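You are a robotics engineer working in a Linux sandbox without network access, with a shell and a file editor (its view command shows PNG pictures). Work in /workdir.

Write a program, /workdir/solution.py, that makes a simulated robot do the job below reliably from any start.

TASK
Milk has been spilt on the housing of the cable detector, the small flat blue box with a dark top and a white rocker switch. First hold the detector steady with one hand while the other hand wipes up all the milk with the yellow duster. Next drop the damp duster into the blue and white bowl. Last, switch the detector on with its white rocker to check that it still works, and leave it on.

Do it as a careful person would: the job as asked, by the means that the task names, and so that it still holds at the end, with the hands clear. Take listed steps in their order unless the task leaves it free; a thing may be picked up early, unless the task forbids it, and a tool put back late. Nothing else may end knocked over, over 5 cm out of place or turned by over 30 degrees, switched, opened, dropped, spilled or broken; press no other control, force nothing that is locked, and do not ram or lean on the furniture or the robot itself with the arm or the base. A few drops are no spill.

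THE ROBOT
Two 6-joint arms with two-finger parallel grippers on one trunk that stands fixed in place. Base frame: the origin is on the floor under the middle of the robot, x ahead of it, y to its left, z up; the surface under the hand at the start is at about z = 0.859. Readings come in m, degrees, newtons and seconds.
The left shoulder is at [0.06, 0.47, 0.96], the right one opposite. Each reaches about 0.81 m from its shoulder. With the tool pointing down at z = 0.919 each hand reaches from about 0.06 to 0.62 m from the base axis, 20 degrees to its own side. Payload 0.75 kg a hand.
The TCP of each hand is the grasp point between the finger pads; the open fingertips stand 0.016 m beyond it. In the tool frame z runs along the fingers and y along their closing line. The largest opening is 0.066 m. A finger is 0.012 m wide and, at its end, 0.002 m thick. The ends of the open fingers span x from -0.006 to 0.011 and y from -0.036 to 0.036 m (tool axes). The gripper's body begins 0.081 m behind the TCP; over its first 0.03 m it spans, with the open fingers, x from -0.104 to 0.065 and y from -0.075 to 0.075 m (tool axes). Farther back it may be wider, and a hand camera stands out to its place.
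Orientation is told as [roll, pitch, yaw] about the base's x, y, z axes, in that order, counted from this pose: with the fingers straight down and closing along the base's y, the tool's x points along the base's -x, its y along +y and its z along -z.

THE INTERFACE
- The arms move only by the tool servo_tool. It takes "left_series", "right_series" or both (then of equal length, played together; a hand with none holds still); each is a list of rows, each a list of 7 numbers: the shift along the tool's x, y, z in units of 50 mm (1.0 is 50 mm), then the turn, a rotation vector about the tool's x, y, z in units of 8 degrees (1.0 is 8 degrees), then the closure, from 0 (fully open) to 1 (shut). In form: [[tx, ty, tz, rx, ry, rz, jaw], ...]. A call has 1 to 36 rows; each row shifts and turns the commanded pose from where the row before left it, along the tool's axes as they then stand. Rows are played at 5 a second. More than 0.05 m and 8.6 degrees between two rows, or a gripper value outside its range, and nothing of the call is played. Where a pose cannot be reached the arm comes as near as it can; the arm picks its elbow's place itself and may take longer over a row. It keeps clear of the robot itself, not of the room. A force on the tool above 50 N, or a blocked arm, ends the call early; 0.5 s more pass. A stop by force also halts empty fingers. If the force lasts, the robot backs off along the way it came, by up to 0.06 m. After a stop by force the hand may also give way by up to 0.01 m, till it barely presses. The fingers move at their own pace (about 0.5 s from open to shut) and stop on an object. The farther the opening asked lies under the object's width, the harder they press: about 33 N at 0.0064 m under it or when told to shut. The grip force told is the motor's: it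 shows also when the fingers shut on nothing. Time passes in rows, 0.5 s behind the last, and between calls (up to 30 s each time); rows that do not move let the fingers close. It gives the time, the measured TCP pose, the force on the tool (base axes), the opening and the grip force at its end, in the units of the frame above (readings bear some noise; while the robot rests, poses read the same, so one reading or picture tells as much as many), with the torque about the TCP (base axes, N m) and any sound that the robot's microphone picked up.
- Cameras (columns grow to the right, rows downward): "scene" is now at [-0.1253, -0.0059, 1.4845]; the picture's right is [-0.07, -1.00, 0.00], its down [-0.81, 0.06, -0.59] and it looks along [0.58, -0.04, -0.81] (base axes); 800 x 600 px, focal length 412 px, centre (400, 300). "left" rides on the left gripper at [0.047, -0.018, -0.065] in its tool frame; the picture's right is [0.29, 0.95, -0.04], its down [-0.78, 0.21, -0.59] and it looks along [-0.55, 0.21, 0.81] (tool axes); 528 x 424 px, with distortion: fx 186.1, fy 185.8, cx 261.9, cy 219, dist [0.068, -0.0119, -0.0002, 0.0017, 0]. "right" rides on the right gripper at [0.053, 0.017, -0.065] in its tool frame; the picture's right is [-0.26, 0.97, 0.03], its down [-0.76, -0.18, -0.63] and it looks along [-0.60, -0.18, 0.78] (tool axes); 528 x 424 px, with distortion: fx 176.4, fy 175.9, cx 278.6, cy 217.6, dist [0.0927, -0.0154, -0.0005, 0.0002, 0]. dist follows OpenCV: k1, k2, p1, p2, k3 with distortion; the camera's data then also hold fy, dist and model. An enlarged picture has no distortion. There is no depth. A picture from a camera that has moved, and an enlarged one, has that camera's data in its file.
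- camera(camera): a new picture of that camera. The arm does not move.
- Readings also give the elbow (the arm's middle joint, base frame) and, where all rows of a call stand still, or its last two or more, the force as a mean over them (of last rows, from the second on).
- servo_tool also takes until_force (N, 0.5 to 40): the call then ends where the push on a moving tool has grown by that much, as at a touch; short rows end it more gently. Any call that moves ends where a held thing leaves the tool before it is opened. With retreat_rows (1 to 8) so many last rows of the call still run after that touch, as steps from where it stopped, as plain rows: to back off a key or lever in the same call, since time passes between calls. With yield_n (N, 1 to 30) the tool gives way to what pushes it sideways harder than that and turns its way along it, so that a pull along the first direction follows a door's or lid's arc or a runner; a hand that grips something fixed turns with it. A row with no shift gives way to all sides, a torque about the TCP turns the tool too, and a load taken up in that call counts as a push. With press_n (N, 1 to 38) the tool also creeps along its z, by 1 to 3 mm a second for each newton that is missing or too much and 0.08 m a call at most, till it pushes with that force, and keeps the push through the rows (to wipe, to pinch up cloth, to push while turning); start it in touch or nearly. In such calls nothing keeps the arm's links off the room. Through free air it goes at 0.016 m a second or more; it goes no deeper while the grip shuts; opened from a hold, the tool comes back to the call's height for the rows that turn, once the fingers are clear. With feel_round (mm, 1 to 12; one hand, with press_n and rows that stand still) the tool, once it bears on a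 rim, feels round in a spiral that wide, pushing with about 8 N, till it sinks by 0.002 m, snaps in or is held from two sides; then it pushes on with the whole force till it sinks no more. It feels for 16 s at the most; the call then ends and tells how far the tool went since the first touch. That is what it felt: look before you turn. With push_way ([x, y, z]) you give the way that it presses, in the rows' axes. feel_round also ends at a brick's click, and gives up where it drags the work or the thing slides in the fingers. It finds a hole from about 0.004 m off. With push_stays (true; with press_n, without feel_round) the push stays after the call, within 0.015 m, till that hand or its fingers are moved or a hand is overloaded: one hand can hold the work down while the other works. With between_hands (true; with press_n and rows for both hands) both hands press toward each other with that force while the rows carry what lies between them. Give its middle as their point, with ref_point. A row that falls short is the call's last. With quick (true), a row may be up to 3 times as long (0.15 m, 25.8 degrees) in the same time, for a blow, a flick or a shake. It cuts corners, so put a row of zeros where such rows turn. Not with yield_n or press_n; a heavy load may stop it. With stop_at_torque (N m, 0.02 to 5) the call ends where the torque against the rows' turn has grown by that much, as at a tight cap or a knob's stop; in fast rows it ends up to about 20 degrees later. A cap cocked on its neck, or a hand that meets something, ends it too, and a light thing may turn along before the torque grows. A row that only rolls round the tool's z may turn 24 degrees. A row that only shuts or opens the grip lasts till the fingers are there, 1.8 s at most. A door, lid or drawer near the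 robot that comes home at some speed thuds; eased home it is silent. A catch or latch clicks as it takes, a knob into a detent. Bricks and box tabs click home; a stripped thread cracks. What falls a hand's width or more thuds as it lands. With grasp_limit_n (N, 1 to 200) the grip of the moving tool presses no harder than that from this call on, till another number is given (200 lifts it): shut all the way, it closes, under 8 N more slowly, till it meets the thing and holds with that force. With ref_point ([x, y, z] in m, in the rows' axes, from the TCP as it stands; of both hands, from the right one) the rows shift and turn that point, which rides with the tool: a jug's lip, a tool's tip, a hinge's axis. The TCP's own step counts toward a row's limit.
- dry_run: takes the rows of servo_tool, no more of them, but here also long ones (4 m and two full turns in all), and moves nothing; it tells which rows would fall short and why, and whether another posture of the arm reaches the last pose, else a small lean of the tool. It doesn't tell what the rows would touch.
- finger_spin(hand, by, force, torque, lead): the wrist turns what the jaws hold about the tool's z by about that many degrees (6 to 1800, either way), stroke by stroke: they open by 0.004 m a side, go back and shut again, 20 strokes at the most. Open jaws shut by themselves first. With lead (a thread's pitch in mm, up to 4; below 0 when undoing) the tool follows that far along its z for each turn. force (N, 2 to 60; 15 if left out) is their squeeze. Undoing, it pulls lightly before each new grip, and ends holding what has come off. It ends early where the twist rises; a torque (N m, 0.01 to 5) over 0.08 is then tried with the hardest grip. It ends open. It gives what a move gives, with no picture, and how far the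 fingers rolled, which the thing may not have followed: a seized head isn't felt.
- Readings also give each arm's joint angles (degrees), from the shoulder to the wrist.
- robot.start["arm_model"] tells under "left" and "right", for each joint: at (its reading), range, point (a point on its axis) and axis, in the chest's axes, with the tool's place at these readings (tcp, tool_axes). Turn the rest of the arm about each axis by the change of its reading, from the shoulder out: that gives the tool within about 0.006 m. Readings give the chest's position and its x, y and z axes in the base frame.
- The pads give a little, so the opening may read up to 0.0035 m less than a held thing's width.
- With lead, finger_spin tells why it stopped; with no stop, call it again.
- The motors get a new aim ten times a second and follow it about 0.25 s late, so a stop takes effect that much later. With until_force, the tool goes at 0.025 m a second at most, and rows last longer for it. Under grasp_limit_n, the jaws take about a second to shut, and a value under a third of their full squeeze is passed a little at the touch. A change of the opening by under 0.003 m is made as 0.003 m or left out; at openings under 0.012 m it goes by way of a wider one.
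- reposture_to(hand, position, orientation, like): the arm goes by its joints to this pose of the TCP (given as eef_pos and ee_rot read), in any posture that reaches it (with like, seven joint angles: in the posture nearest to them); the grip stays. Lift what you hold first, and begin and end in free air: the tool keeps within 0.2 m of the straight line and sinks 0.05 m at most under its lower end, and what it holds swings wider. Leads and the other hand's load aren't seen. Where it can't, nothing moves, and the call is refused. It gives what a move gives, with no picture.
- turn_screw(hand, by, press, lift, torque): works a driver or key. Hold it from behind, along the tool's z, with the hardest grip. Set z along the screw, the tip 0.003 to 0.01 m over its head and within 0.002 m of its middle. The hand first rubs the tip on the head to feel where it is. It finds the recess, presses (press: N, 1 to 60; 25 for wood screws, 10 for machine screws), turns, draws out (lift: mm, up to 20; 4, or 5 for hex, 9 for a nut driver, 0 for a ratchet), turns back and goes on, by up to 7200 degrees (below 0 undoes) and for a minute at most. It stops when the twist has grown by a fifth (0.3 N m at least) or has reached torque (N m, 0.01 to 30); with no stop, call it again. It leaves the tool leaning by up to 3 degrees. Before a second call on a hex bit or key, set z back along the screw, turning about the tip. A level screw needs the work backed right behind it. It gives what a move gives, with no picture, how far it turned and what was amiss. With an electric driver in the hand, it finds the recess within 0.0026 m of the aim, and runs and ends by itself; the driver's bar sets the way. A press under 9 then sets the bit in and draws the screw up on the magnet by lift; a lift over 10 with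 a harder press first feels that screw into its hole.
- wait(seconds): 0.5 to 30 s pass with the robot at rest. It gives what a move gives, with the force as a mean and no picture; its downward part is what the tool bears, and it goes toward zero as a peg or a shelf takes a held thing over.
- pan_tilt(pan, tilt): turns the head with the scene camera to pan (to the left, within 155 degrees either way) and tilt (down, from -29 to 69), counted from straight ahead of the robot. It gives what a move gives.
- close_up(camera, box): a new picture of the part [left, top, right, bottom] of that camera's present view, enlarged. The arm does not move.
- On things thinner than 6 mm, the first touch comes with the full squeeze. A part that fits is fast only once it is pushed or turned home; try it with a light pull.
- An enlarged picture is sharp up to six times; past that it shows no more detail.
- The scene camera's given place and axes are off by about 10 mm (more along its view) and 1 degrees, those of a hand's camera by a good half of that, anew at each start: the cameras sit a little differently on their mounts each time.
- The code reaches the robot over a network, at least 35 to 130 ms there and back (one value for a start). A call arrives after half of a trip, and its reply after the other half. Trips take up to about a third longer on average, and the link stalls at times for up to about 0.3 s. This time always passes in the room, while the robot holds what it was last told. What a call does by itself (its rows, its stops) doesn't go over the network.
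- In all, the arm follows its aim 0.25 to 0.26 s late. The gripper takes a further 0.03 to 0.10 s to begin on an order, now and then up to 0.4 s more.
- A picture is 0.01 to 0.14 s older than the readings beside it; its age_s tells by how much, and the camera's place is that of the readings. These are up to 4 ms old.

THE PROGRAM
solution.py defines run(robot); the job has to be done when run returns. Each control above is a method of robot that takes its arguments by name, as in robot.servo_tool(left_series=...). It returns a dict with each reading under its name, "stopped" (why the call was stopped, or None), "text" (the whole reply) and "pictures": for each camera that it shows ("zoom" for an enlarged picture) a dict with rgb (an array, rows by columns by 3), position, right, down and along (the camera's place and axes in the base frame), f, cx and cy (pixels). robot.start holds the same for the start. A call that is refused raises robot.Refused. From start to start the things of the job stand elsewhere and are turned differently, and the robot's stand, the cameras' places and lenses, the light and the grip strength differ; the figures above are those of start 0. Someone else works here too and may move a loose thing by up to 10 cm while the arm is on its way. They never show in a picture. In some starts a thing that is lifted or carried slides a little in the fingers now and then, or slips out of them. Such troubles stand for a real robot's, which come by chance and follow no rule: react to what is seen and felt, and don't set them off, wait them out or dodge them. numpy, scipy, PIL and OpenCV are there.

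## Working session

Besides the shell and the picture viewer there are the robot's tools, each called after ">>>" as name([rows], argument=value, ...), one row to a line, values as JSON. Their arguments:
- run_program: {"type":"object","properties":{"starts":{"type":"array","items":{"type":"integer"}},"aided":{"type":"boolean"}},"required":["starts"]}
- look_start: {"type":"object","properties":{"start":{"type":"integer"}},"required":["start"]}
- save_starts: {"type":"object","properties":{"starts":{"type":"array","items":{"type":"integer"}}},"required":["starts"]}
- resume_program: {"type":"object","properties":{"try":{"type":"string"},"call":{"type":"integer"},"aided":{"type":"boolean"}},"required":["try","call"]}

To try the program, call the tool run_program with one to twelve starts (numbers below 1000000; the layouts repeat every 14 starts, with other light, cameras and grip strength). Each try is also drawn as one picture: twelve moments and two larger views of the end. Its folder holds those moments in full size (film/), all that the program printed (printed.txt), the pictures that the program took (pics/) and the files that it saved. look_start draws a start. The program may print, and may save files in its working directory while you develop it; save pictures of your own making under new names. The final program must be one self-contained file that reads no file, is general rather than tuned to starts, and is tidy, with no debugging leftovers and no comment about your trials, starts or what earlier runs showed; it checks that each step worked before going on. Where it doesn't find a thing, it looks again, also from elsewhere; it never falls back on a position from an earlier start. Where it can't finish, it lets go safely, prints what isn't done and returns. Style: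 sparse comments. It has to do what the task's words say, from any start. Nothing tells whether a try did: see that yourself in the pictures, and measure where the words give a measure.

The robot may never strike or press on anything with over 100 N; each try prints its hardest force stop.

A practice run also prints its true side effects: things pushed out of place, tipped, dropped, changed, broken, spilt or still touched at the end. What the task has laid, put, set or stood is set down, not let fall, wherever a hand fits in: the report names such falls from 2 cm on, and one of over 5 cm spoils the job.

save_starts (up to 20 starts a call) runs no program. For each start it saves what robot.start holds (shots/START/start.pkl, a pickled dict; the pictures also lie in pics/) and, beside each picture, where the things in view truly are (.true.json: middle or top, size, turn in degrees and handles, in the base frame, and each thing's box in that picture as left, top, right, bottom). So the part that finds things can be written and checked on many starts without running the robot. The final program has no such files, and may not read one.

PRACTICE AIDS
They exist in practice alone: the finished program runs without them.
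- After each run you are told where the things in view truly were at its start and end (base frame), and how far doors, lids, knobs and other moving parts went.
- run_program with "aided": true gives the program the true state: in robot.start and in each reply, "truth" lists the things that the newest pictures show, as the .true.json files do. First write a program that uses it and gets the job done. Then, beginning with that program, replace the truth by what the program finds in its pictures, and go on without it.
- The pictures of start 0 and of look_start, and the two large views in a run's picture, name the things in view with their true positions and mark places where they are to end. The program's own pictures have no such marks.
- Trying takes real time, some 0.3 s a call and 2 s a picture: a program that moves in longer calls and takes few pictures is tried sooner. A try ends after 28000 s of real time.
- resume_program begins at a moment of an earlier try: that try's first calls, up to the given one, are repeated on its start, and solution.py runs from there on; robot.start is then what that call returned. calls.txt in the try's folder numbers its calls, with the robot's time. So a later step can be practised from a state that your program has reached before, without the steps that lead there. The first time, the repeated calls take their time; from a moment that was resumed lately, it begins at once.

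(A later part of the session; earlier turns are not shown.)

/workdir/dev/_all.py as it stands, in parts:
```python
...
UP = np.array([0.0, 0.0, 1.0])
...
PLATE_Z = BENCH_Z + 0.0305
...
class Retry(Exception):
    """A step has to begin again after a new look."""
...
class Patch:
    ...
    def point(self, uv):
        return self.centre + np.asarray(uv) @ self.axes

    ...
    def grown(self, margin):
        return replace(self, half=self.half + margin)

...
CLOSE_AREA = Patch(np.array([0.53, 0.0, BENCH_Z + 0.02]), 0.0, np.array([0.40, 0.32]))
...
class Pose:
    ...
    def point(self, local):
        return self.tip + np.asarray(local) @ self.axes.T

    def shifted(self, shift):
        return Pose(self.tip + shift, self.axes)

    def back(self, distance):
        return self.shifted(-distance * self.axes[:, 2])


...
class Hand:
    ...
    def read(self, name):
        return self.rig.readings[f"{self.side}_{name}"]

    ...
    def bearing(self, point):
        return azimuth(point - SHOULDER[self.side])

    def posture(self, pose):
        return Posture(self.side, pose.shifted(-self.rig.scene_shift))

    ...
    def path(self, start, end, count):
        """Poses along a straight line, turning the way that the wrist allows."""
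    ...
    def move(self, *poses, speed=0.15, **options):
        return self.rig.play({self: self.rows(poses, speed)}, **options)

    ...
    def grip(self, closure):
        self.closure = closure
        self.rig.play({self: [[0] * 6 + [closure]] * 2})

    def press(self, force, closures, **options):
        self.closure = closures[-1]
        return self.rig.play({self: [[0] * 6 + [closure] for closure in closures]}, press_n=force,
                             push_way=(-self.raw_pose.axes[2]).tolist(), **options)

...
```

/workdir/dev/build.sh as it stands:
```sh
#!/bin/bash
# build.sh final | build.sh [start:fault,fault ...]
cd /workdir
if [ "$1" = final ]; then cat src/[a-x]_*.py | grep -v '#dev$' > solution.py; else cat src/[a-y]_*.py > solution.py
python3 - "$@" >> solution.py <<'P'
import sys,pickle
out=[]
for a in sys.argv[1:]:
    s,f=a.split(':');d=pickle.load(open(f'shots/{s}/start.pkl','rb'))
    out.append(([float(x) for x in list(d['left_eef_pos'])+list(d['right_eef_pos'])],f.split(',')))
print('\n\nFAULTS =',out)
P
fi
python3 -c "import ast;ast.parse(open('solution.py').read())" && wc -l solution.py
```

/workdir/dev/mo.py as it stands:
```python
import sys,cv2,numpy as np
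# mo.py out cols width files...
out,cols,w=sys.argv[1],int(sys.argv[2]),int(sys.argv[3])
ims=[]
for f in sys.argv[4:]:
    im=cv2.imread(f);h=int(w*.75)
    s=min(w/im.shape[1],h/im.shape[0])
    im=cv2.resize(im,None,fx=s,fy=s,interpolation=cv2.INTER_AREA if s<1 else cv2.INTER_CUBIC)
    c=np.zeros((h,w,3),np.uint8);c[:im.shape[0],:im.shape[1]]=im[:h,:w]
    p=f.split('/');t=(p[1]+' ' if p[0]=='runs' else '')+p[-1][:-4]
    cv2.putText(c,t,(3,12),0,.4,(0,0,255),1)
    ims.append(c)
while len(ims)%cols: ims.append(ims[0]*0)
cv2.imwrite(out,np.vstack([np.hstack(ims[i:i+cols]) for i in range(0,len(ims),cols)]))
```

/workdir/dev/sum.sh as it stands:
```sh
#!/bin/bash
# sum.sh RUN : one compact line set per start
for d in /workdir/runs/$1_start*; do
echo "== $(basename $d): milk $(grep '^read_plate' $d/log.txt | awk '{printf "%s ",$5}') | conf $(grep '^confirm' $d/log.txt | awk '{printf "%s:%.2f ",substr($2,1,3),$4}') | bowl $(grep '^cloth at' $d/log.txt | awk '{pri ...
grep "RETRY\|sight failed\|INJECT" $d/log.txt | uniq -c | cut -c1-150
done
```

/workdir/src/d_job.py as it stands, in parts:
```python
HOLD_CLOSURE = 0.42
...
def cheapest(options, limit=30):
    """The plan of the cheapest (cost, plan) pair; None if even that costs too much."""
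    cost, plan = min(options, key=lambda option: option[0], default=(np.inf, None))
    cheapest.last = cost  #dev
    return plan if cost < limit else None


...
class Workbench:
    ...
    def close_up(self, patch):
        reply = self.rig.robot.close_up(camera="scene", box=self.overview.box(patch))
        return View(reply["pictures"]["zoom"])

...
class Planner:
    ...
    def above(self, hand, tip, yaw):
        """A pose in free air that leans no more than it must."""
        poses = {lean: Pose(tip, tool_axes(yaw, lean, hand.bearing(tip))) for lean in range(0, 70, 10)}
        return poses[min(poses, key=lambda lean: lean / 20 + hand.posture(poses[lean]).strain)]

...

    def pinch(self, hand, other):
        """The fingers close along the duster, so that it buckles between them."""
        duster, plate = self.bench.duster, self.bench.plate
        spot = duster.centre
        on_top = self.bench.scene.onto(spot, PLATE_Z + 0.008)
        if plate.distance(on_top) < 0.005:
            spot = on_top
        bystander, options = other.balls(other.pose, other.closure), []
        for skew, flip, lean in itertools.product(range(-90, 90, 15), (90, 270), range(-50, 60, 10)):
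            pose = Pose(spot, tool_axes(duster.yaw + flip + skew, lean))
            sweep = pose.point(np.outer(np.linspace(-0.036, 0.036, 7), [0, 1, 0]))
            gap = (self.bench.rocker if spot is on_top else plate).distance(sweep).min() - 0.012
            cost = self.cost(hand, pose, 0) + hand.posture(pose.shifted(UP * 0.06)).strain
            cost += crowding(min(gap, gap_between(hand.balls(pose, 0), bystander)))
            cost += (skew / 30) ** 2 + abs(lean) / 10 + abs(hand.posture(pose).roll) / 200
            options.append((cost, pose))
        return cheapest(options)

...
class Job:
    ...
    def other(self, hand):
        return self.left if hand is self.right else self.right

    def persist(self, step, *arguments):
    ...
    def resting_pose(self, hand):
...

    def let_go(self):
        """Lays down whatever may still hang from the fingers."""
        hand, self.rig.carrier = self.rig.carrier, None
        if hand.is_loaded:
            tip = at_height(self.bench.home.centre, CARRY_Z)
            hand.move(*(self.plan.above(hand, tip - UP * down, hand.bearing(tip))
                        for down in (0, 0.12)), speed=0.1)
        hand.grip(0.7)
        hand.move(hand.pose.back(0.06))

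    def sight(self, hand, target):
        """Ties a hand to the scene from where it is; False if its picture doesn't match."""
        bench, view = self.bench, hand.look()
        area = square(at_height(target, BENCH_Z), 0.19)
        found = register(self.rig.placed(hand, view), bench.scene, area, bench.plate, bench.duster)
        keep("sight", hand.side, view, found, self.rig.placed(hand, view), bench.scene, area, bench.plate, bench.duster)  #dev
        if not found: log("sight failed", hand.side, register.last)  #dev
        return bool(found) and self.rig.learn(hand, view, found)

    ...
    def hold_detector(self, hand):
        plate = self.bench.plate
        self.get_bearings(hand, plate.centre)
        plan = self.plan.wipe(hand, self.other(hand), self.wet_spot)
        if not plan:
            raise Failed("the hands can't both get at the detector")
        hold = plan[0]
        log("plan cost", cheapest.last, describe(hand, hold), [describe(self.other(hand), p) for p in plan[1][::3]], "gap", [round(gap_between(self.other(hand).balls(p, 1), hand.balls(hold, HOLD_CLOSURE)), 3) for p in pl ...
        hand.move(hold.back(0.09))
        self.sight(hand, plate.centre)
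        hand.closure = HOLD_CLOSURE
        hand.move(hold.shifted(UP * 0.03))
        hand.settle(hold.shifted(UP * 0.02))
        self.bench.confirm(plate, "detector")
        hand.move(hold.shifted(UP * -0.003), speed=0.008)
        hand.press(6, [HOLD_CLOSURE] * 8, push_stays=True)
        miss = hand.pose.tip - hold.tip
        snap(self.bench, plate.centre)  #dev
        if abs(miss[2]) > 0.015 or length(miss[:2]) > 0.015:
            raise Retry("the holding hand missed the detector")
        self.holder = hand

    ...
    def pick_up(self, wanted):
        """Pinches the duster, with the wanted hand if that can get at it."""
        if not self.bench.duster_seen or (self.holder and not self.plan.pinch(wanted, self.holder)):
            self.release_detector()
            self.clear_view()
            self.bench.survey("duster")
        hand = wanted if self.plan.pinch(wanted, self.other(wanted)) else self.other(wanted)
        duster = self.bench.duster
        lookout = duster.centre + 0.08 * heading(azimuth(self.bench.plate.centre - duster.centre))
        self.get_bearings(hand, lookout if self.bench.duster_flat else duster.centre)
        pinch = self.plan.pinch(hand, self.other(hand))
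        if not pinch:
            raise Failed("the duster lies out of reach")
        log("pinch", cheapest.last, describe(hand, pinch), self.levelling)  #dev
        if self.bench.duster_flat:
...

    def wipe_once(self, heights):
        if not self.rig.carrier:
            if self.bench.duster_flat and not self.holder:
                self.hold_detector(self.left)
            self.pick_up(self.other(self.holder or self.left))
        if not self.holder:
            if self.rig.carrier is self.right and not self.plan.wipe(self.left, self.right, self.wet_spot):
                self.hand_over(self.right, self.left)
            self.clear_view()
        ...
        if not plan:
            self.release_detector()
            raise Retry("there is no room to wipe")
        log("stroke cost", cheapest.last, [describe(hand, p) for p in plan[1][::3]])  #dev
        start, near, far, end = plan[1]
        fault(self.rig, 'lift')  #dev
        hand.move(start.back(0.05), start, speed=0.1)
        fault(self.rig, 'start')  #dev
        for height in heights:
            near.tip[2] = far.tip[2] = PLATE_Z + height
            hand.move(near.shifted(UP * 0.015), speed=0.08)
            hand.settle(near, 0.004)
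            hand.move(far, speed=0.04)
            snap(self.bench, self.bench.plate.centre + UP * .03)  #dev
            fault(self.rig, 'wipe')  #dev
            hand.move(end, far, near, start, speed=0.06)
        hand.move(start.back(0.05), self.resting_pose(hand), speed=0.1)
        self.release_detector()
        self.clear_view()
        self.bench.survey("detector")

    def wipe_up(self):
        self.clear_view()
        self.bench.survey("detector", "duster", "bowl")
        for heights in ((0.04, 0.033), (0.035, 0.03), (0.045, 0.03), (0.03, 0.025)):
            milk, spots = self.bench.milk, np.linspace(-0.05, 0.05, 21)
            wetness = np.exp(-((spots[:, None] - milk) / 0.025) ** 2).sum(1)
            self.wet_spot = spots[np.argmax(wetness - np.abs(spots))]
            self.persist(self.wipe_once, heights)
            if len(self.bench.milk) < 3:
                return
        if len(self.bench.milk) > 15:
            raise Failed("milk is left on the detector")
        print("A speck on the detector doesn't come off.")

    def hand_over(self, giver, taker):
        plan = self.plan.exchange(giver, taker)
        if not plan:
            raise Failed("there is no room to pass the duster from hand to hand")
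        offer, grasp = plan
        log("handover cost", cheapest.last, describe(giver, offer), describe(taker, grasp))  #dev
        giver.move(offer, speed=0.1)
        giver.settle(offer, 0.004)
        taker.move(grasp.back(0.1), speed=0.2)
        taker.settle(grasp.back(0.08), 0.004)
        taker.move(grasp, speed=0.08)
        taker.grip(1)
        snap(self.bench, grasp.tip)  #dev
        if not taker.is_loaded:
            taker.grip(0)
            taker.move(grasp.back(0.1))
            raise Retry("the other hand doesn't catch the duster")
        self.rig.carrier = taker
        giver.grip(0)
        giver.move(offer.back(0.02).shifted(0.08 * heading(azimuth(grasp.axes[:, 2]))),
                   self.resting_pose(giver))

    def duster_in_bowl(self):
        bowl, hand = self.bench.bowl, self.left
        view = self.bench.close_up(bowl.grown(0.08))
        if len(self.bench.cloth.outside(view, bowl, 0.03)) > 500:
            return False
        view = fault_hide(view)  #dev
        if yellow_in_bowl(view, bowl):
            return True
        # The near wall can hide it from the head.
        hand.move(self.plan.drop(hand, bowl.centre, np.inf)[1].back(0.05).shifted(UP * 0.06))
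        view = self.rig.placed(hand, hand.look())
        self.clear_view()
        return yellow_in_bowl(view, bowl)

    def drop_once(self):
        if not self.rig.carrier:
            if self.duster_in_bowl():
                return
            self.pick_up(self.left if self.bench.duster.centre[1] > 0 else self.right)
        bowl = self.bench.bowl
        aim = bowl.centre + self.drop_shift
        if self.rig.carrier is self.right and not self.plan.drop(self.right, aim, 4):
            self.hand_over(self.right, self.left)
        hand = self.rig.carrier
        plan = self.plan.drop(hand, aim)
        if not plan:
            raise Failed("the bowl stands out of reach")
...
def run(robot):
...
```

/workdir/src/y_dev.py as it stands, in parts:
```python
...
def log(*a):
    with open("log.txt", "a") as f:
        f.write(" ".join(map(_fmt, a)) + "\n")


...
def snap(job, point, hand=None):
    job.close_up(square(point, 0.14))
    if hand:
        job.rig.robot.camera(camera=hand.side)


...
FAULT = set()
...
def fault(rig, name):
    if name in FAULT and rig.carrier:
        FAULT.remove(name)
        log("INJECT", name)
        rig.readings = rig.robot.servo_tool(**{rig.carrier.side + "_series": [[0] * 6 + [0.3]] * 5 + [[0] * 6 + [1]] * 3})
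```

View /workdir/dev/v.png

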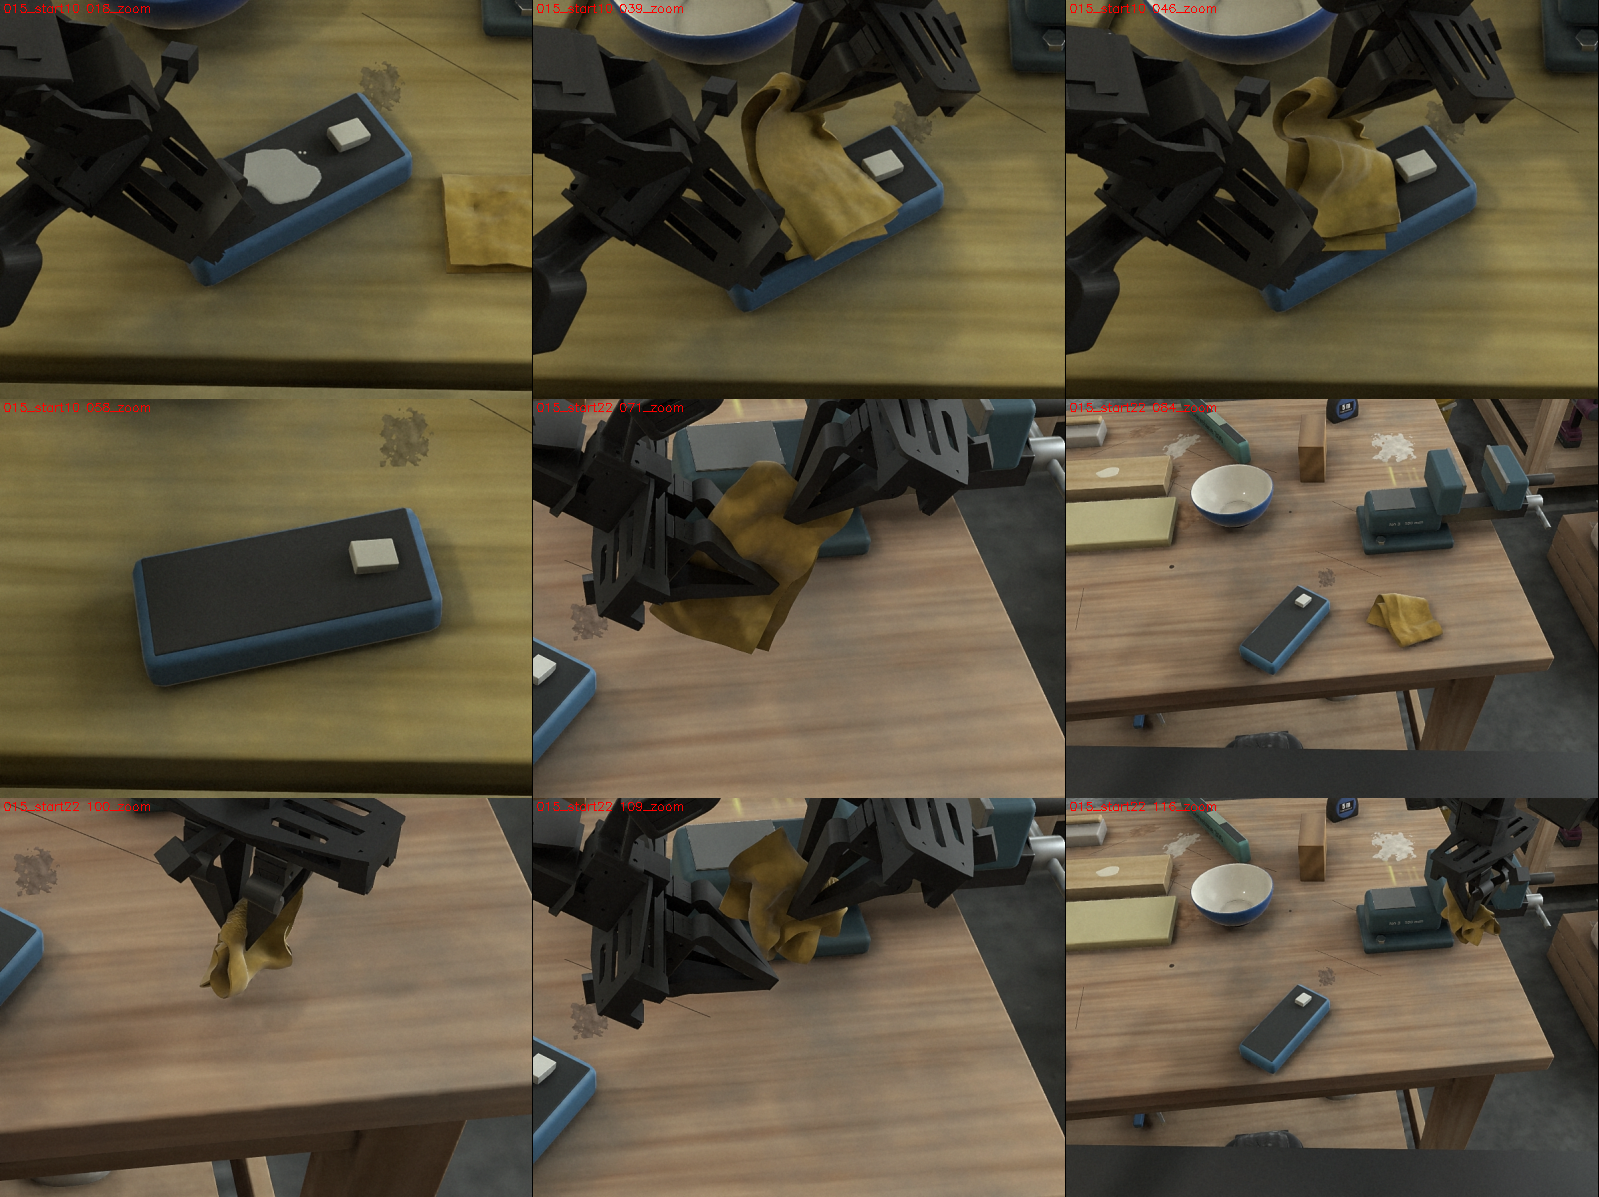

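```bash
cd /workdir && python3 - <<'E'
p='src/d_job.py';s=open(p).read()
def cut(a,b,new):
    global s
    i=s.index(a);j=s.index(b,i);s=s[:i]+new+s[j:]
def rep(a,b):
    global s
    assert a in s,a
    s=s.replace(a,b)
rep("def wipe_once(self, heights):","def wipe_once(self, height):")
cut("        for height in heights:","        hand.move(start.back(0.05), self.resting_pose",'''        near.tip[2] = far.tip[2] = PLATE_Z + height
        for first, last, lifted in 2 * [(near, far, end), (far, near, start)]:
            hand.move(first.shifted(UP * 0.01), speed=0.08)
            # The arm sags as it sets off; each short move makes up for what the last one lost.
            for pose in hand.path(first, last, 4)[1:]:
                hand.move(pose, speed=0.04)
            snap(self.bench, self.bench.plate.centre + UP * .03)  #dev
            fault(self.rig, 'wipe')  #dev
            hand.move(lifted, speed=0.08)
''')
rep('''            hand.move(first.shifted(UP * 0.01), speed=0.08)
            # The arm sags as it sets off; each short move makes up for what the last one lost.
            for pose in hand.path(first, last, 4)[1:]:
                hand.move(pose, speed=0.04)
''','''            # The arm sags as it sets off; each short move makes up for what the last one lost.
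            for pose, margin in zip(hand.path(first, last, 4), (0, 0.008, 0, 0, 0)):
                hand.move(pose.shifted(UP * margin), speed=0.05)
                log("stroke z", round(1000 * (hand.pose.tip[2] - pose.tip[2])))  #dev
''')
cut("        for heights in ((0.04, 0.033)","            milk, spots",'''        for height in (0.04, 0.036, 0.032, 0.028, 0.024, 0.02):
''')
rep("self.persist(self.wipe_once, heights)","self.persist(self.wipe_once, height)")
rep("hand.press(6, [HOLD_CLOSURE] * 8, push_stays=True)","hand.press(12, [HOLD_CLOSURE] * 12, push_stays=True)")
cut("    def let_go(self):","    def sight(",'''    def let_go(self):
        """Lays whatever still hangs from the fingers where both hands can get at it."""
        hand, self.rig.carrier = self.rig.carrier, None
        if hand.is_loaded:
            spot = min(self.bench.home.point([[-0.07, 0], [0.07, 0]]), key=lambda end: abs(end[1]))
            hand.move(*(self.plan.above(hand, spot + UP * up, hand.bearing(spot))
                        for up in (0.19, 0.035)), speed=0.1)
        hand.grip(0.5)
        hand.move(hand.pose.back(0.06))

''')
rep('''            taker.move(grasp.back(0.1))
            raise Retry("the other hand doesn't catch the duster")''','''            taker.move(grasp.back(0.1), self.resting_pose(taker))
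            self.let_go()
            raise Retry("the other hand doesn't catch the duster")''')
rep("self.pick_up(self.left if self.bench.duster.centre[1] > 0 else self.right)","self.pick_up(self.left)")
rep('''            cost += (skew / 30) ** 2 + abs(lean) / 10 + abs(hand.posture(pose).roll) / 200
            options.append((cost, pose))
        return cheapest(options)''','''            cost += (skew / (30 if self.bench.duster_flat else 60)) ** 2
            options.append((cost + abs(lean) / 10 + abs(hand.posture(pose).roll) / 200, pose))
        return cheapest(options, limit)''')
rep("    def pinch(self, hand, other):","    def pinch(self, hand, other, limit=30):")
rep("hand = wanted if self.plan.pinch(wanted, self.other(wanted)) else self.other(wanted)","hand = wanted if self.plan.pinch(wanted, self.other(wanted), 10) else self.other(wanted)")
rep("not self.plan.pinch(wanted, self.holder)","not self.plan.pinch(wanted, self.holder, 10)")
rep("        taker.move(grasp, speed=0.08)\n","        if 'miss' in FAULT: FAULT.remove('miss'); grasp = grasp.back(0.07)  #dev\n        taker.move(grasp, speed=0.08)\n")
rep('''        view = self.bench.close_up(bowl.grown(0.08))
        if len(self.bench.cloth.outside''','''        view = self.bench.close_up(CLOSE_AREA)
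        if len(self.bench.cloth.outside''')
open(p,'w').write(s)
E
cat >> dev/sum.sh <<'E'
for d in /workdir/runs/$1_start*; do [ "$2" = z ] && echo "$(basename $d) z: $(grep '^stroke z' $d/log.txt | awk '{printf "%s%s",$3,(NR%5?" ":" | ")}' | cut -c1-150)"; done; true
E
dev/build.sh 22:carry 26:miss 17:start
```

```text
1407 solution.py
```

>>> run_program(starts=[10,22,26,17,21,23,24,27])

```text
start 10: the program ran to its end; ended at 303 s after 202 calls; force stops 0; side effects: none; picture: runs/016_start10/film.png
truly, at the start (base frame, m): yellow duster middle [0.285, -0.175, 0.855], its own corners [[0.249, -0.304, 0.855], [0.25, -0.304, 0.856], [0.255, -0.048, 0.857], [0.253, -0.046, 0.855]], 53% lying open; cable detector middle [0.304, 0.053, 0.869], turned 123.0 degrees; cereal bowl middle [0.48, 0.135, 0.891], turned -91.0 degrees; cable detector switch middle [0.329, 0.015, 0.888], turned to -12.0 degrees (shut -12.0, open 12.0); vice jaw middle [0.496, -0.322, 0.954], slid to 0.0 (shut 0.0, open 0.064); oak block middle [0.607, 0.027, 0.896], turned -5.0 degrees; moisture meter middle [0.292, 0.453, 0.867], turned -63.0 degrees
truly, at the end (base frame, m): yellow duster middle [0.481, 0.142, 0.883], its own corners [[0.464, 0.122, 0.867], [0.512, 0.16, 0.89], [0.461, 0.128, 0.87], [0.455, 0.133, 0.873]], 19% lying open; cable detector middle [0.302, 0.06, 0.869], turned 123.0 degrees; cereal bowl middle [0.48, 0.135, 0.891], turned -91.0 degrees; cable detector switch middle [0.326, 0.023, 0.888], turned to 12.0 degrees (shut -12.0, open 12.0); moisture meter switch middle [0.271, 0.495, 0.884], turned to -12.0 degrees (shut -12.0, open 12.0); moisture meter middle [0.292, 0.453, 0.867], turned -63.0 degrees; vice jaw middle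 [0.496, -0.322, 0.954], slid to 0.0 (shut 0.0, open 0.064); pipe press trigger middle [0.311, 0.672, 1.008], slid to -0.0 (shut 0.0, open 0.008); pipe press middle [0.335, 0.677, 1.011], turned -176.0 degrees; vice handle middle [0.523, -0.403, 0.898], turned to 0.0 degrees (shut 0.0, open 2880.0); painted skirting length middle [0.551, 0.447, 0.865], turned -98.0 degrees; pipe press battery middle [0.343, 0.675, 0.88], turned -176.0 degrees
truly, parts that move: cable detector switch turns from -12 (shut) to 12 (open) degrees: -12 at the start, -12 to 12 on the way, 12 at the end; vice jaw slides from 0 (shut) to 64 (open) mm: 0 at the start, 0 to 0 on the way, 0 at the end; moisture meter switch turns from -12 (shut) to 12 (open) degrees: -12 at the start, -12 to -12 on the way, -12 at the end; vice handle turns from 0 (shut) to 2880 (open) degrees: 0 at the start, 0 to 0 on the way, 0 at the end; pipe press trigger slides from 0 (shut) to 8 (open) mm: -0 at the start, -0 to -0 on the way, -0 at the end; digital level switch turns from -12 (shut) to 12 (open) degrees: -12 at the start, -12 to -12 on the way, -12 at the end
Done: the milk is wiped up, the duster is in the bowl and the detector is on.

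start 22: the program ran to its end; ended at 445 s after 283 calls; force stops 0; side effects: none; picture: runs/016_start22/film.png
truly, at the start (base frame, m): yellow duster middle [0.383, -0.153, 0.858], its own corners [[0.363, -0.285, 0.858], [0.363, -0.284, 0.859], [0.337, -0.03, 0.859], [0.335, -0.028, 0.858]], 53% lying open; cable detector middle [0.355, 0.083, 0.872], turned 147.0 degrees; cereal bowl middle [0.629, 0.203, 0.89], turned 1.0 degrees; cable detector switch middle [0.393, 0.058, 0.891], turned to -12.0 degrees (shut -12.0, open 12.0); moisture meter middle [0.308, 0.459, 0.87], turned -139.0 degrees; moisture meter switch middle [0.342, 0.489, 0.887], turned to -12.0 degrees (shut -12.0, open 12.0); vice jaw middle [0.61, -0.273, 0.957], slid to 0.0 (shut 0.0, open 0.064)
truly, at the end (base frame, m): yellow duster middle [0.634, 0.192, 0.881], its own corners [[0.623, 0.203, 0.865], [0.603, 0.207, 0.865], [0.671, 0.197, 0.88], [0.671, 0.194, 0.877]], 16% lying open; cable detector middle [0.353, 0.09, 0.872], turned 147.0 degrees; cereal bowl middle [0.629, 0.203, 0.89], turned 1.0 degrees; cable detector switch middle [0.39, 0.066, 0.891], turned to 12.0 degrees (shut -12.0, open 12.0); moisture meter middle [0.308, 0.459, 0.87], turned -139.0 degrees; moisture meter switch middle [0.342, 0.489, 0.887], turned to -12.0 degrees (shut -12.0, open 12.0); pipe press trigger middle [0.304, 0.692, 1.011], slid to -0.0 (shut 0.0, open 0.008); press jaw middle [0.24, 0.707, 1.057], slid to -0.0 (shut 0.0, open 0.018); pipe press middle [0.328, 0.699, 1.014], turned -169.0 degrees; pipe press battery middle [0.336, 0.698, 0.883], turned -169.0 degrees; vice jaw middle [0.61, -0.273, 0.957], slid to 0.0 (shut 0.0, open 0.064); painted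 skirting length middle [0.582, 0.525, 0.868], turned -84.0 degrees
truly, parts that move: cable detector switch turns from -12 (shut) to 12 (open) degrees: -12 at the start, -12 to 12 on the way, 12 at the end; moisture meter switch turns from -12 (shut) to 12 (open) degrees: -12 at the start, -12 to -12 on the way, -12 at the end; vice jaw slides from 0 (shut) to 64 (open) mm: 0 at the start, 0 to 0 on the way, 0 at the end; vice handle turns from 0 (shut) to 2880 (open) degrees: 0 at the start, 0 to 0 on the way, 0 at the end; pipe press trigger slides from 0 (shut) to 8 (open) mm: -0 at the start, -0 to -0 on the way, -0 at the end; press jaw slides from 0 (shut) to 18 (open) mm: -0 at the start, -0 to -0 on the way, -0 at the end
Done: the milk is wiped up, the duster is in the bowl and the detector is on.

start 26: the program ran to its end; ended at 190 s after 122 calls; force stops 0; side effects: none; picture: runs/016_start26/film.png
truly, at the start (base frame, m): yellow duster middle [0.432, -0.154, 0.865], its own corners [[0.406, -0.286, 0.864], [0.406, -0.285, 0.866], [0.392, -0.03, 0.866], [0.39, -0.028, 0.864]], 53% lying open; cable detector middle [0.428, 0.067, 0.878], turned -75.0 degrees; cereal bowl middle [0.615, 0.178, 0.897], turned -46.0 degrees; cable detector switch middle [0.416, 0.111, 0.897], turned to -12.0 degrees (shut -12.0, open 12.0); moisture meter middle [0.38, 0.477, 0.876], turned -58.0 degrees; moisture meter switch middle [0.356, 0.516, 0.893], turned to -12.0 degrees (shut -12.0, open 12.0)
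truly, at the end (base frame, m): yellow duster middle [0.621, 0.183, 0.888], its own corners [[0.608, 0.167, 0.872], [0.621, 0.155, 0.872], [0.595, 0.165, 0.873], [0.599, 0.164, 0.872]], 16% lying open; cable detector middle [0.427, 0.067, 0.878], turned -75.0 degrees; cereal bowl middle [0.615, 0.178, 0.897], turned -46.0 degrees; cable detector switch middle [0.416, 0.11, 0.897], turned to 12.0 degrees (shut -12.0, open 12.0); moisture meter switch middle [0.356, 0.516, 0.893], turned to -12.0 degrees (shut -12.0, open 12.0); moisture meter middle [0.38, 0.477, 0.876], turned -58.0 degrees; press jaw middle [0.331, 0.711, 1.064], slid to -0.0 (shut 0.0, open 0.018); pipe press trigger middle [0.394, 0.693, 1.018], slid to -0.0 (shut 0.0, open 0.008); pipe press middle [0.419, 0.699, 1.02], turned -172.0 degrees; pipe press battery middle [0.426, 0.697, 0.889], turned -172.0 degrees; vice jaw middle [0.653, -0.285, 0.963], slid to 0.0 (shut 0.0, open 0.064)
truly, parts that move: cable detector switch turns from -12 (shut) to 12 (open) degrees: -12 at the start, -12 to 12 on the way, 12 at the end; moisture meter switch turns from -12 (shut) to 12 (open) degrees: -12 at the start, -12 to -12 on the way, -12 at the end; pipe press trigger slides from 0 (shut) to 8 (open) mm: -0 at the start, -0 to -0 on the way, -0 at the end; vice jaw slides from 0 (shut) to 64 (open) mm: 0 at the start, 0 to 0 on the way, 0 at the end; press jaw slides from 0 (shut) to 18 (open) mm: -0 at the start, -0 to -0 on the way, -0 at the end; vice handle turns from 0 (shut) to 2880 (open) degrees: 0 at the start, 0 to 0 on the way, 0 at the end
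Done: the milk is wiped up, the duster is in the bowl and the detector is on.

start 17: the program ran to its end; ended at 405 s after 251 calls; force stops 0; side effects: none; picture: runs/016_start17/film.png
truly, at the start (base frame, m): yellow duster middle [0.371, -0.173, 0.869], its own corners [[0.347, -0.305, 0.868], [0.347, -0.304, 0.87], [0.33, -0.05, 0.87], [0.328, -0.047, 0.869]], 53% lying open; cable detector middle [0.374, 0.045, 0.882], turned -38.0 degrees; cereal bowl middle [0.68, 0.182, 0.904], turned 80.0 degrees; cable detector switch middle [0.338, 0.073, 0.901], turned to -12.0 degrees (shut -12.0, open 12.0); vice jaw middle [0.594, -0.301, 0.967], slid to 0.0 (shut 0.0, open 0.064); moisture meter middle [0.315, 0.456, 0.88], turned -92.0 degrees
truly, at the end (base frame, m): yellow duster middle [0.701, 0.185, 0.904], its own corners [[0.713, 0.23, 0.953], [0.67, 0.241, 0.932], [0.742, 0.207, 0.926], [0.738, 0.207, 0.931]], 18% lying open; cable detector middle [0.371, 0.052, 0.882], turned -38.0 degrees; cereal bowl middle [0.68, 0.182, 0.904], turned 80.0 degrees; cable detector switch middle [0.335, 0.08, 0.901], turned to 12.0 degrees (shut -12.0, open 12.0); moisture meter middle [0.315, 0.456, 0.88], turned -92.0 degrees; moisture meter switch middle [0.317, 0.502, 0.897], turned to -12.0 degrees (shut -12.0, open 12.0); pipe press trigger middle [0.321, 0.673, 1.022], slid to -0.0 (shut 0.0, open 0.008); pipe press middle [0.345, 0.68, 1.025], turned -171.0 degrees; vice jaw middle [0.594, -0.301, 0.967], slid to 0.0 (shut 0.0, open 0.064); pipe press battery middle [0.353, 0.678, 0.893], turned -171.0 degrees; painted skirting length middle [0.585, 0.508, 0.878], turned -87.0 degrees; vice handle middle [0.629, -0.379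, 0.911], turned to 0.0 degrees (shut 0.0, open 2880.0)
truly, parts that move: cable detector switch turns from -12 (shut) to 12 (open) degrees: -12 at the start, -12 to 12 on the way, 12 at the end; vice jaw slides from 0 (shut) to 64 (open) mm: 0 at the start, 0 to 0 on the way, 0 at the end; moisture meter switch turns from -12 (shut) to 12 (open) degrees: -12 at the start, -12 to -12 on the way, -12 at the end; vice handle turns from 0 (shut) to 2880 (open) degrees: 0 at the start, 0 to 0 on the way, 0 at the end; pipe press trigger slides from 0 (shut) to 8 (open) mm: -0 at the start, -0 to -0 on the way, -0 at the end; digital level switch turns from -12 (shut) to 12 (open) degrees: -12 at the start, -12 to -12 on the way, -12 at the end
Done: the milk is wiped up, the duster is in the bowl and the detector is on.

start 21: the program ran to its end; ended at 375 s after 256 calls; force stops 0; side effects: none; picture: runs/016_start21/film.png
truly, at the start (base frame, m): yellow duster middle [0.297, -0.148, 0.867], its own corners [[0.257, -0.276, 0.867], [0.258, -0.275, 0.869], [0.27, -0.02, 0.869], [0.268, -0.018, 0.867]], 53% lying open; cable detector middle [0.316, 0.082, 0.881], turned -92.0 degrees; cereal bowl middle [0.483, 0.125, 0.9], turned 168.0 degrees; cable detector switch middle [0.317, 0.127, 0.9], turned to -12.0 degrees (shut -12.0, open 12.0); vice jaw middle [0.503, -0.3, 0.966], slid to 0.0 (shut 0.0, open 0.064); moisture meter middle [0.311, 0.461, 0.879], turned -53.0 degrees; moisture meter switch middle [0.283, 0.498, 0.896], turned to -12.0 degrees (shut -12.0, open 12.0); painted skirting length middle [0.558, 0.456, 0.877], turned -100.0 degrees; vice handle middle [0.529, -0.382, 0.91], turned to 0.0 degrees (shut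 0.0, open 2880.0); oak block middle [0.653, 0.021, 0.908], turned 42.0 degrees
truly, at the end (base frame, m): yellow duster middle [0.487, 0.146, 0.897], its own corners [[0.48, 0.115, 0.876], [0.486, 0.117, 0.875], [0.474, 0.115, 0.878], [0.474, 0.116, 0.876]], 16% lying open; cable detector middle [0.308, 0.084, 0.881], turned -91.0 degrees; cereal bowl middle [0.483, 0.125, 0.9], turned 168.0 degrees; cable detector switch middle [0.309, 0.129, 0.9], turned to 12.0 degrees (shut -12.0, open 12.0); moisture meter switch middle [0.283, 0.498, 0.896], turned to -12.0 degrees (shut -12.0, open 12.0); moisture meter middle [0.311, 0.461, 0.879], turned -53.0 degrees; vice jaw middle [0.503, -0.3, 0.966], slid to 0.0 (shut 0.0, open 0.064); vice handle middle [0.529, -0.382, 0.91], turned to 0.0 degrees (shut 0.0, open 2880.0); pipe press trigger middle [0.344, 0.699, 1.02], slid to -0.0 (shut 0.0, open 0.008); pipe press middle [0.369, 0.702, 1.023], turned -178.0 degrees; painted skirting length middle [0.558, 0.456, 0.877], turned -100.0 degrees; pipe press battery middle [0.376, 0.7, 0.892], turned -178.0 degrees
truly, parts that move: cable detector switch turns from -12 (shut) to 12 (open) degrees: -12 at the start, -12 to 12 on the way, 12 at the end; vice jaw slides from 0 (shut) to 64 (open) mm: 0 at the start, 0 to 0 on the way, 0 at the end; moisture meter switch turns from -12 (shut) to 12 (open) degrees: -12 at the start, -12 to -12 on the way, -12 at the end; vice handle turns from 0 (shut) to 2880 (open) degrees: 0 at the start, 0 to 0 on the way, 0 at the end; pipe press trigger slides from 0 (shut) to 8 (open) mm: -0 at the start, -0 to -0 on the way, -0 at the end
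Done: the milk is wiped up, the duster is in the bowl and the detector is on.

start 23: the program ran to its end; ended at 151 s after 97 calls; force stops 0; side effects: none; picture: runs/016_start23/film.png
truly, at the start (base frame, m): yellow duster middle [0.288, -0.124, 0.87], its own corners [[0.247, -0.252, 0.87], [0.248, -0.251, 0.872], [0.262, 0.004, 0.872], [0.26, 0.006, 0.87]], 53% lying open; cable detector middle [0.323, 0.11, 0.884], turned 91.0 degrees; cereal bowl middle [0.499, 0.133, 0.9], turned 65.0 degrees; cable detector switch middle [0.324, 0.064, 0.903], turned to -12.0 degrees (shut -12.0, open 12.0); vice jaw middle [0.493, -0.278, 0.969], slid to 0.0 (shut 0.0, open 0.064); vice handle middle [0.518, -0.361, 0.913], turned to 0.0 degrees (shut 0.0, open 2880.0)
truly, at the end (base frame, m): yellow duster middle [0.495, 0.133, 0.901], its own corners [[0.499, 0.142, 0.877], [0.496, 0.149, 0.878], [0.498, 0.164, 0.881], [0.501, 0.165, 0.878]], 13% lying open; cable detector middle [0.321, 0.108, 0.884], turned 91.0 degrees; cereal bowl middle [0.499, 0.133, 0.9], turned 65.0 degrees; cable detector switch middle [0.322, 0.064, 0.903], turned to 12.0 degrees (shut -12.0, open 12.0); moisture meter middle [0.318, 0.499, 0.882], turned -81.0 degrees; moisture meter switch middle [0.31, 0.544, 0.899], turned to -12.0 degrees (shut -12.0, open 12.0); vice jaw middle [0.493, -0.278, 0.969], slid to 0.0 (shut 0.0, open 0.064); vice handle middle [0.518, -0.361, 0.913], turned to 0.0 degrees (shut 0.0, open 2880.0); pipe press trigger middle [0.343, 0.722, 1.023], slid to -0.0 (shut 0.0, open 0.008); pipe press middle [0.368, 0.725, 1.026], turned -178.0 degrees; painted skirting length middle [0.591, 0.514, 0.88], turned -93.0 degrees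; pipe press battery middle [0.375, 0.723, 0.895], turned -178.0 degrees
truly, parts that move: cable detector switch turns from -12 (shut) to 12 (open) degrees: -12 at the start, -12 to 12 on the way, 12 at the end; vice jaw slides from 0 (shut) to 64 (open) mm: 0 at the start, 0 to 0 on the way, 0 at the end; vice handle turns from 0 (shut) to 2880 (open) degrees: 0 at the start, 0 to 0 on the way, 0 at the end; moisture meter switch turns from -12 (shut) to 12 (open) degrees: -12 at the start, -12 to -12 on the way, -12 at the end; pipe press trigger slides from 0 (shut) to 8 (open) mm: -0 at the start, -0 to -0 on the way, -0 at the end
Done: the milk is wiped up, the duster is in the bowl and the detector is on.

start 24: the program ran to its end; ended at 150 s after 99 calls; force stops 0; side effects: none; picture: runs/016_start24/film.png
truly, at the start (base frame, m): yellow duster middle [0.285, -0.175, 0.855], its own corners [[0.249, -0.304, 0.855], [0.25, -0.304, 0.856], [0.255, -0.048, 0.857], [0.253, -0.046, 0.855]], 53% lying open; cable detector middle [0.304, 0.053, 0.869], turned 123.0 degrees; cereal bowl middle [0.48, 0.135, 0.891], turned -91.0 degrees; cable detector switch middle [0.329, 0.015, 0.888], turned to -12.0 degrees (shut -12.0, open 12.0); vice jaw middle [0.496, -0.322, 0.954], slid to 0.0 (shut 0.0, open 0.064); moisture meter middle [0.292, 0.453, 0.867], turned -63.0 degrees; oak block middle [0.607, 0.027, 0.896], turned -5.0 degrees; moisture meter switch middle [0.271, 0.495, 0.884], turned to -12.0 degrees (shut -12.0, open 12.0); painted skirting length middle [0.551, 0.447, 0.865], turned -98.0 degrees; vice handle middle [0.523, -0.403, 0.898], turned to 0.0 degrees (shut 0.0, open 2880.0)
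truly, at the end (base frame, m): yellow duster middle [0.505, 0.14, 0.886], its own corners [[0.489, 0.165, 0.863], [0.505, 0.109, 0.867], [0.493, 0.165, 0.866], [0.495, 0.162, 0.865]], 12% lying open; cable detector middle [0.305, 0.052, 0.869], turned 123.0 degrees; cereal bowl middle [0.48, 0.135, 0.891], turned -91.0 degrees; cable detector switch middle [0.33, 0.014, 0.888], turned to 12.0 degrees (shut -12.0, open 12.0); moisture meter middle [0.292, 0.453, 0.867], turned -63.0 degrees; moisture meter switch middle [0.271, 0.495, 0.884], turned to -12.0 degrees (shut -12.0, open 12.0); vice jaw middle [0.496, -0.322, 0.954], slid to 0.0 (shut 0.0, open 0.064); vice handle middle [0.523, -0.403, 0.898], turned to 0.0 degrees (shut 0.0, open 2880.0); pipe press trigger middle [0.311, 0.672, 1.008], slid to -0.0 (shut 0.0, open 0.008); pipe press middle [0.335, 0.677, 1.011], turned -176.0 degrees; painted skirting length middle [0.551, 0.447, 0.865], turned -98.0 degrees; pipe press battery middle [0.343, 0.675, 0.88], turned -176.0 degrees
truly, parts that move: cable detector switch turns from -12 (shut) to 12 (open) degrees: -12 at the start, -12 to 12 on the way, 12 at the end; vice jaw slides from 0 (shut) to 64 (open) mm: 0 at the start, 0 to 0 on the way, 0 at the end; moisture meter switch turns from -12 (shut) to 12 (open) degrees: -12 at the start, -12 to -12 on the way, -12 at the end; vice handle turns from 0 (shut) to 2880 (open) degrees: 0 at the start, 0 to 0 on the way, 0 at the end; pipe press trigger slides from 0 (shut) to 8 (open) mm: -0 at the start, -0 to -0 on the way, -0 at the end; digital level switch turns from -12 (shut) to 12 (open) degrees: -12 at the start, -12 to -12 on the way, -12 at the end
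Done: the milk is wiped up, the duster is in the bowl and the detector is on.

start 27: the program ran to its end; ended at 167 s after 107 calls; force stops 0; side effects: none; picture: runs/016_start27/film.png
truly, at the start (base frame, m): yellow duster middle [0.335, -0.157, 0.867], its own corners [[0.306, -0.288, 0.866], [0.307, -0.288, 0.868], [0.297, -0.032, 0.868], [0.295, -0.03, 0.867]], 53% lying open; cable detector middle [0.352, 0.078, 0.88], turned -16.0 degrees; cereal bowl middle [0.604, 0.187, 0.899], turned -171.0 degrees; cable detector switch middle [0.309, 0.09, 0.899], turned to -12.0 degrees (shut -12.0, open 12.0); moisture meter middle [0.294, 0.476, 0.878], turned -49.0 degrees; moisture meter switch middle [0.263, 0.511, 0.895], turned to -12.0 degrees (shut -12.0, open 12.0); vice jaw middle [0.553, -0.291, 0.966], slid to 0.0 (shut 0.0, open 0.064)
truly, at the end (base frame, m): yellow duster middle [0.582, 0.192, 0.89], its own corners [[0.571, 0.189, 0.877], [0.58, 0.196, 0.874], [0.585, 0.172, 0.875], [0.584, 0.174, 0.874]], 18% lying open; cable detector middle [0.352, 0.078, 0.88], turned -16.0 degrees; cereal bowl middle [0.604, 0.187, 0.899], turned -171.0 degrees; cable detector switch middle [0.31, 0.09, 0.899], turned to 12.0 degrees (shut -12.0, open 12.0); moisture meter switch middle [0.263, 0.511, 0.895], turned to -12.0 degrees (shut -12.0, open 12.0); moisture meter middle [0.294, 0.476, 0.878], turned -49.0 degrees; pipe press trigger middle [0.309, 0.69, 1.02], slid to -0.0 (shut 0.0, open 0.008); press jaw middle [0.246, 0.71, 1.066], slid to -0.0 (shut 0.0, open 0.018); pipe press middle [0.333, 0.696, 1.023], turned -173.0 degrees; vice jaw middle [0.553, -0.291, 0.966], slid to 0.0 (shut 0.0, open 0.064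); vice handle middle [0.586, -0.371, 0.909], turned to 0.0 degrees (shut 0.0, open 2880.0); pipe press battery middle [0.341, 0.694, 0.891], turned -173.0 degrees; painted skirting length middle [0.546, 0.513, 0.876], turned -90.0 degrees
truly, parts that move: cable detector switch turns from -12 (shut) to 12 (open) degrees: -12 at the start, -12 to 12 on the way, 12 at the end; moisture meter switch turns from -12 (shut) to 12 (open) degrees: -12 at the start, -12 to -12 on the way, -12 at the end; vice jaw slides from 0 (shut) to 64 (open) mm: 0 at the start, 0 to 0 on the way, 0 at the end; pipe press trigger slides from 0 (shut) to 8 (open) mm: -0 at the start, -0 to -0 on the way, -0 at the end; vice handle turns from 0 (shut) to 2880 (open) degrees: 0 at the start, 0 to 0 on the way, 0 at the end; press jaw slides from 0 (shut) to 18 (open) mm: -0 at the start, -0 to -0 on the way, -0 at the end
Done: the milk is wiped up, the duster is in the bowl and the detector is on.
```

```bash
cd /workdir; dev/sum.sh 016 z; cat > dev/wp.py <<'E'
import sys,glob,os,subprocess,json
# wp.py run... : the plate close-up of every survey (dups dropped)
files=[]
for r in sys.argv[1:]:
    ps=sorted(glob.glob(f'runs/{r}/pics/*.png'));last=-9
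    for i,p in enumerate(ps):
        n=int(os.path.basename(p)[:3])
        if p.endswith('scene.png') and i>6:
            if n-last>5: files+=[ps[i+2]]
            last=n
subprocess.run(['python3','dev/mo.py','dev/v.png','5','320']+files)
E
ls runs/016_start21/pics/*.png | xargs -n1 basename | tr '\n' ' '
```

```text
== 016_start10: milk 1218 165 168 20 20 0 0 0  | conf det:0.01 dus:0.02 det:0.01 det:0.02 bow:0.01 det:0.10  | bowl 0  | drop <r1.4  | chi 3 1 2 2 1 1 0 1 0 
== 016_start17: milk 1251 103 103 22 22 0 0 0 0  | conf det:0.00 dus:0.01 dus:0.01 det:0.01 det:0.00 dus:0.10 bow:0.01 det:0.03  | bowl 0  | drop <l0.6  | chi 0 2 1 5 9 0 5 0 3 1 0 
      1 INJECT start
      1 RETRY the duster slipped out of the fingers
      1 RETRY the other hand doesn't catch the duster
== 016_start21: milk 1261 17 16 6 6 5 5 0 0 0  | conf det:0.01 dus:0.01 det:0.02 det:0.01 det:0.01 bow:0.01 det:0.02  | bowl 0  | drop <r1.1  | chi 2 4 4 1 1 9 1 1 0 1 4 
== 016_start22: milk 1204 79 79 17 17 9 9 0 0 0 0  | conf det:0.00 dus:0.01 det:0.04 det:0.04 det:0.00 dus:0.02 bow:0.00 det:0.06  | bowl 0  | drop <l0.2 <l0.2  | chi 5 1 2 1 0 5 0 0 4 1 1 
      1 sight failed left (98, 139)
      1 INJECT carry
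      1 RETRY the duster slipped out of the fingers
== 016_start23: milk 1197 0 0 0  | conf det:0.01 dus:0.01 bow:0.01 det:0.03  | bowl 0  | drop <r1.9  | chi 2 0 3 1 0 
== 016_start24: milk 1240 0 0 0  | conf det:0.01 dus:0.01 bow:0.01 det:0.12  | bowl 0  | drop <r2.3  | chi 5 4 2 1 2 
== 016_start26: milk 1214 0 0 0 0  | conf det:0.02 dus:0.01 dus:0.10 bow:0.00 det:0.02  | bowl 181  | drop <l0.2  | chi 0 1 1 2 2 2 
      1 RETRY the other hand doesn't catch the duster
== 016_start27: milk 1275 0 0 0  | conf det:0.00 dus:0.01 bow:0.01 det:0.04  | bowl 0  | drop <l0.2  | chi 3 2 1 1 1 
016_start10 z: 1 2 -1 1 -1 | 0 3 1 -1 2 | 26 2 0 -1 -1 | 0 -3 2 1 0 | -3 2 -1 -1 0 | 8 -7 0 0 0 | 24 2 0 -1 1 | 5 -10 1 0 0 | -3 4 -1 0 0 | 5 3 1 1 2 | 24 1 -1 0 0 |
016_start17 z: 1 7 1 -1 0 | 7 -13 0 1 2 | 21 9 -2 0 0 | 4 -17 0 2 1 | 2 7 -1 0 -1 | -7 -7 1 2 0 | 21 6 0 -1 -1 | 7 -9 2 1 1 | 3 6 0 0 -1 | 8 5 0 2 0 | 24 3 1 0 -1 | 
016_start21 z: 6 1 -1 0 -1 | 12 -7 -1 0 0 | 29 3 -1 0 -1 | 4 7 -2 0 1 | 7 2 -2 0 -1 | 4 5 1 -2 -1 | 26 3 -1 -1 -1 | 7 7 -1 1 -1 | 4 2 0 -2 -1 | 8 -10 -2 0 0 | 30 1 -
016_start22 z: -1 9 0 0 0 | 11 -11 0 0 1 | 22 9 0 -1 0 | 6 -3 0 2 1 | 7 1 1 0 0 | 11 -3 1 1 1 | 23 8 1 -1 0 | 5 3 0 1 -1 | 2 8 0 -1 0 | 5 1 2 0 1 | 29 3 -1 0 1 | 7 -
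016_start23 z: 6 2 1 0 1 | -2 -5 0 1 0 | 31 2 0 -1 -1 | -1 -11 1 1 1 | 
016_start24 z: 1 3 -1 -1 -1 | 2 -1 1 -1 0 | 27 1 -1 0 -1 | 0 -12 1 -1 0 | 
016_start26 z: 7 3 1 -1 0 | 9 -12 2 0 0 | 29 5 0 -1 -2 | 2 -1 1 0 2 | 
016_start27 z: 0 8 -1 0 -1 | 5 0 0 0 1 | 21 9 -1 0 0 | 2 -2 0 0 1 | 
000_left.png 000_right.png 000_scene.png 003_scene.png 004_zoom.png 005_zoom.png 007_left.png 010_left.png 013_zoom.png 017_zoom.png 020_right.png 022_right.png 025_zoom.png 030_zoom.png 032_zoom.png 041_zoom.png 049_zoom.png 058_zoom.png 066_zoom.png 076_scene.png 077_zoom.png 078_zoom.png 080_scene.png 081_zoom.png 082_zoom.png 084_left.png 087_left.png 090_zoom.png 094_zoom.png 095_zoom.png 104_zoom.png 112_zoom.png 120_zoom.png 127_zoom.png 136_scene.png 137_zoom.png 138_zoom.png 140_scene.png 141_zoom.png 142_zoom.png 144_left.png 147_left.png 153_zoom.png 157_zoom.png 158_zoom.png 166_zoom.png 173_zoom.png 181_zoom.png 189_zoom.png 197_scene.png 198_zoom.png 199_zoom.png 201_scene.png 202_zoom.png 203_zoom.png 205_left.png 207_left.png 211_zoom.png 214_zoom.png 215_zoom.png 223_zoom.png 230_zoom.png 238_zoom.png 245_zoom.png 253_scene.png 254_zoom.png 255_zoom.png 257_zoom.png 260_zoom.png 265_zoom.png 267_scene.png 268_zoom.png 269_zoom.png 271_left.png 275_zoom.png 283_zoom.png 284_left.png 288_scene.png 289_zoom.png 290_zoom.png 
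```

```bash
cd /workdir && python3 dev/wp.py 016_start21 016_start22 016_start10; cp dev/v.png dev/v2.png; A=runs/016_start21/pics; python3 dev/mo.py dev/v.png 4 400 $A/017_zoom.png $A/041_zoom.png $A/049_zoom.png $A/058_zoom.png $A/104_zoom.png $A/112_zoom.png $A/223_zoom.png $A/230_zoom.png
```

```text
(no output)
```

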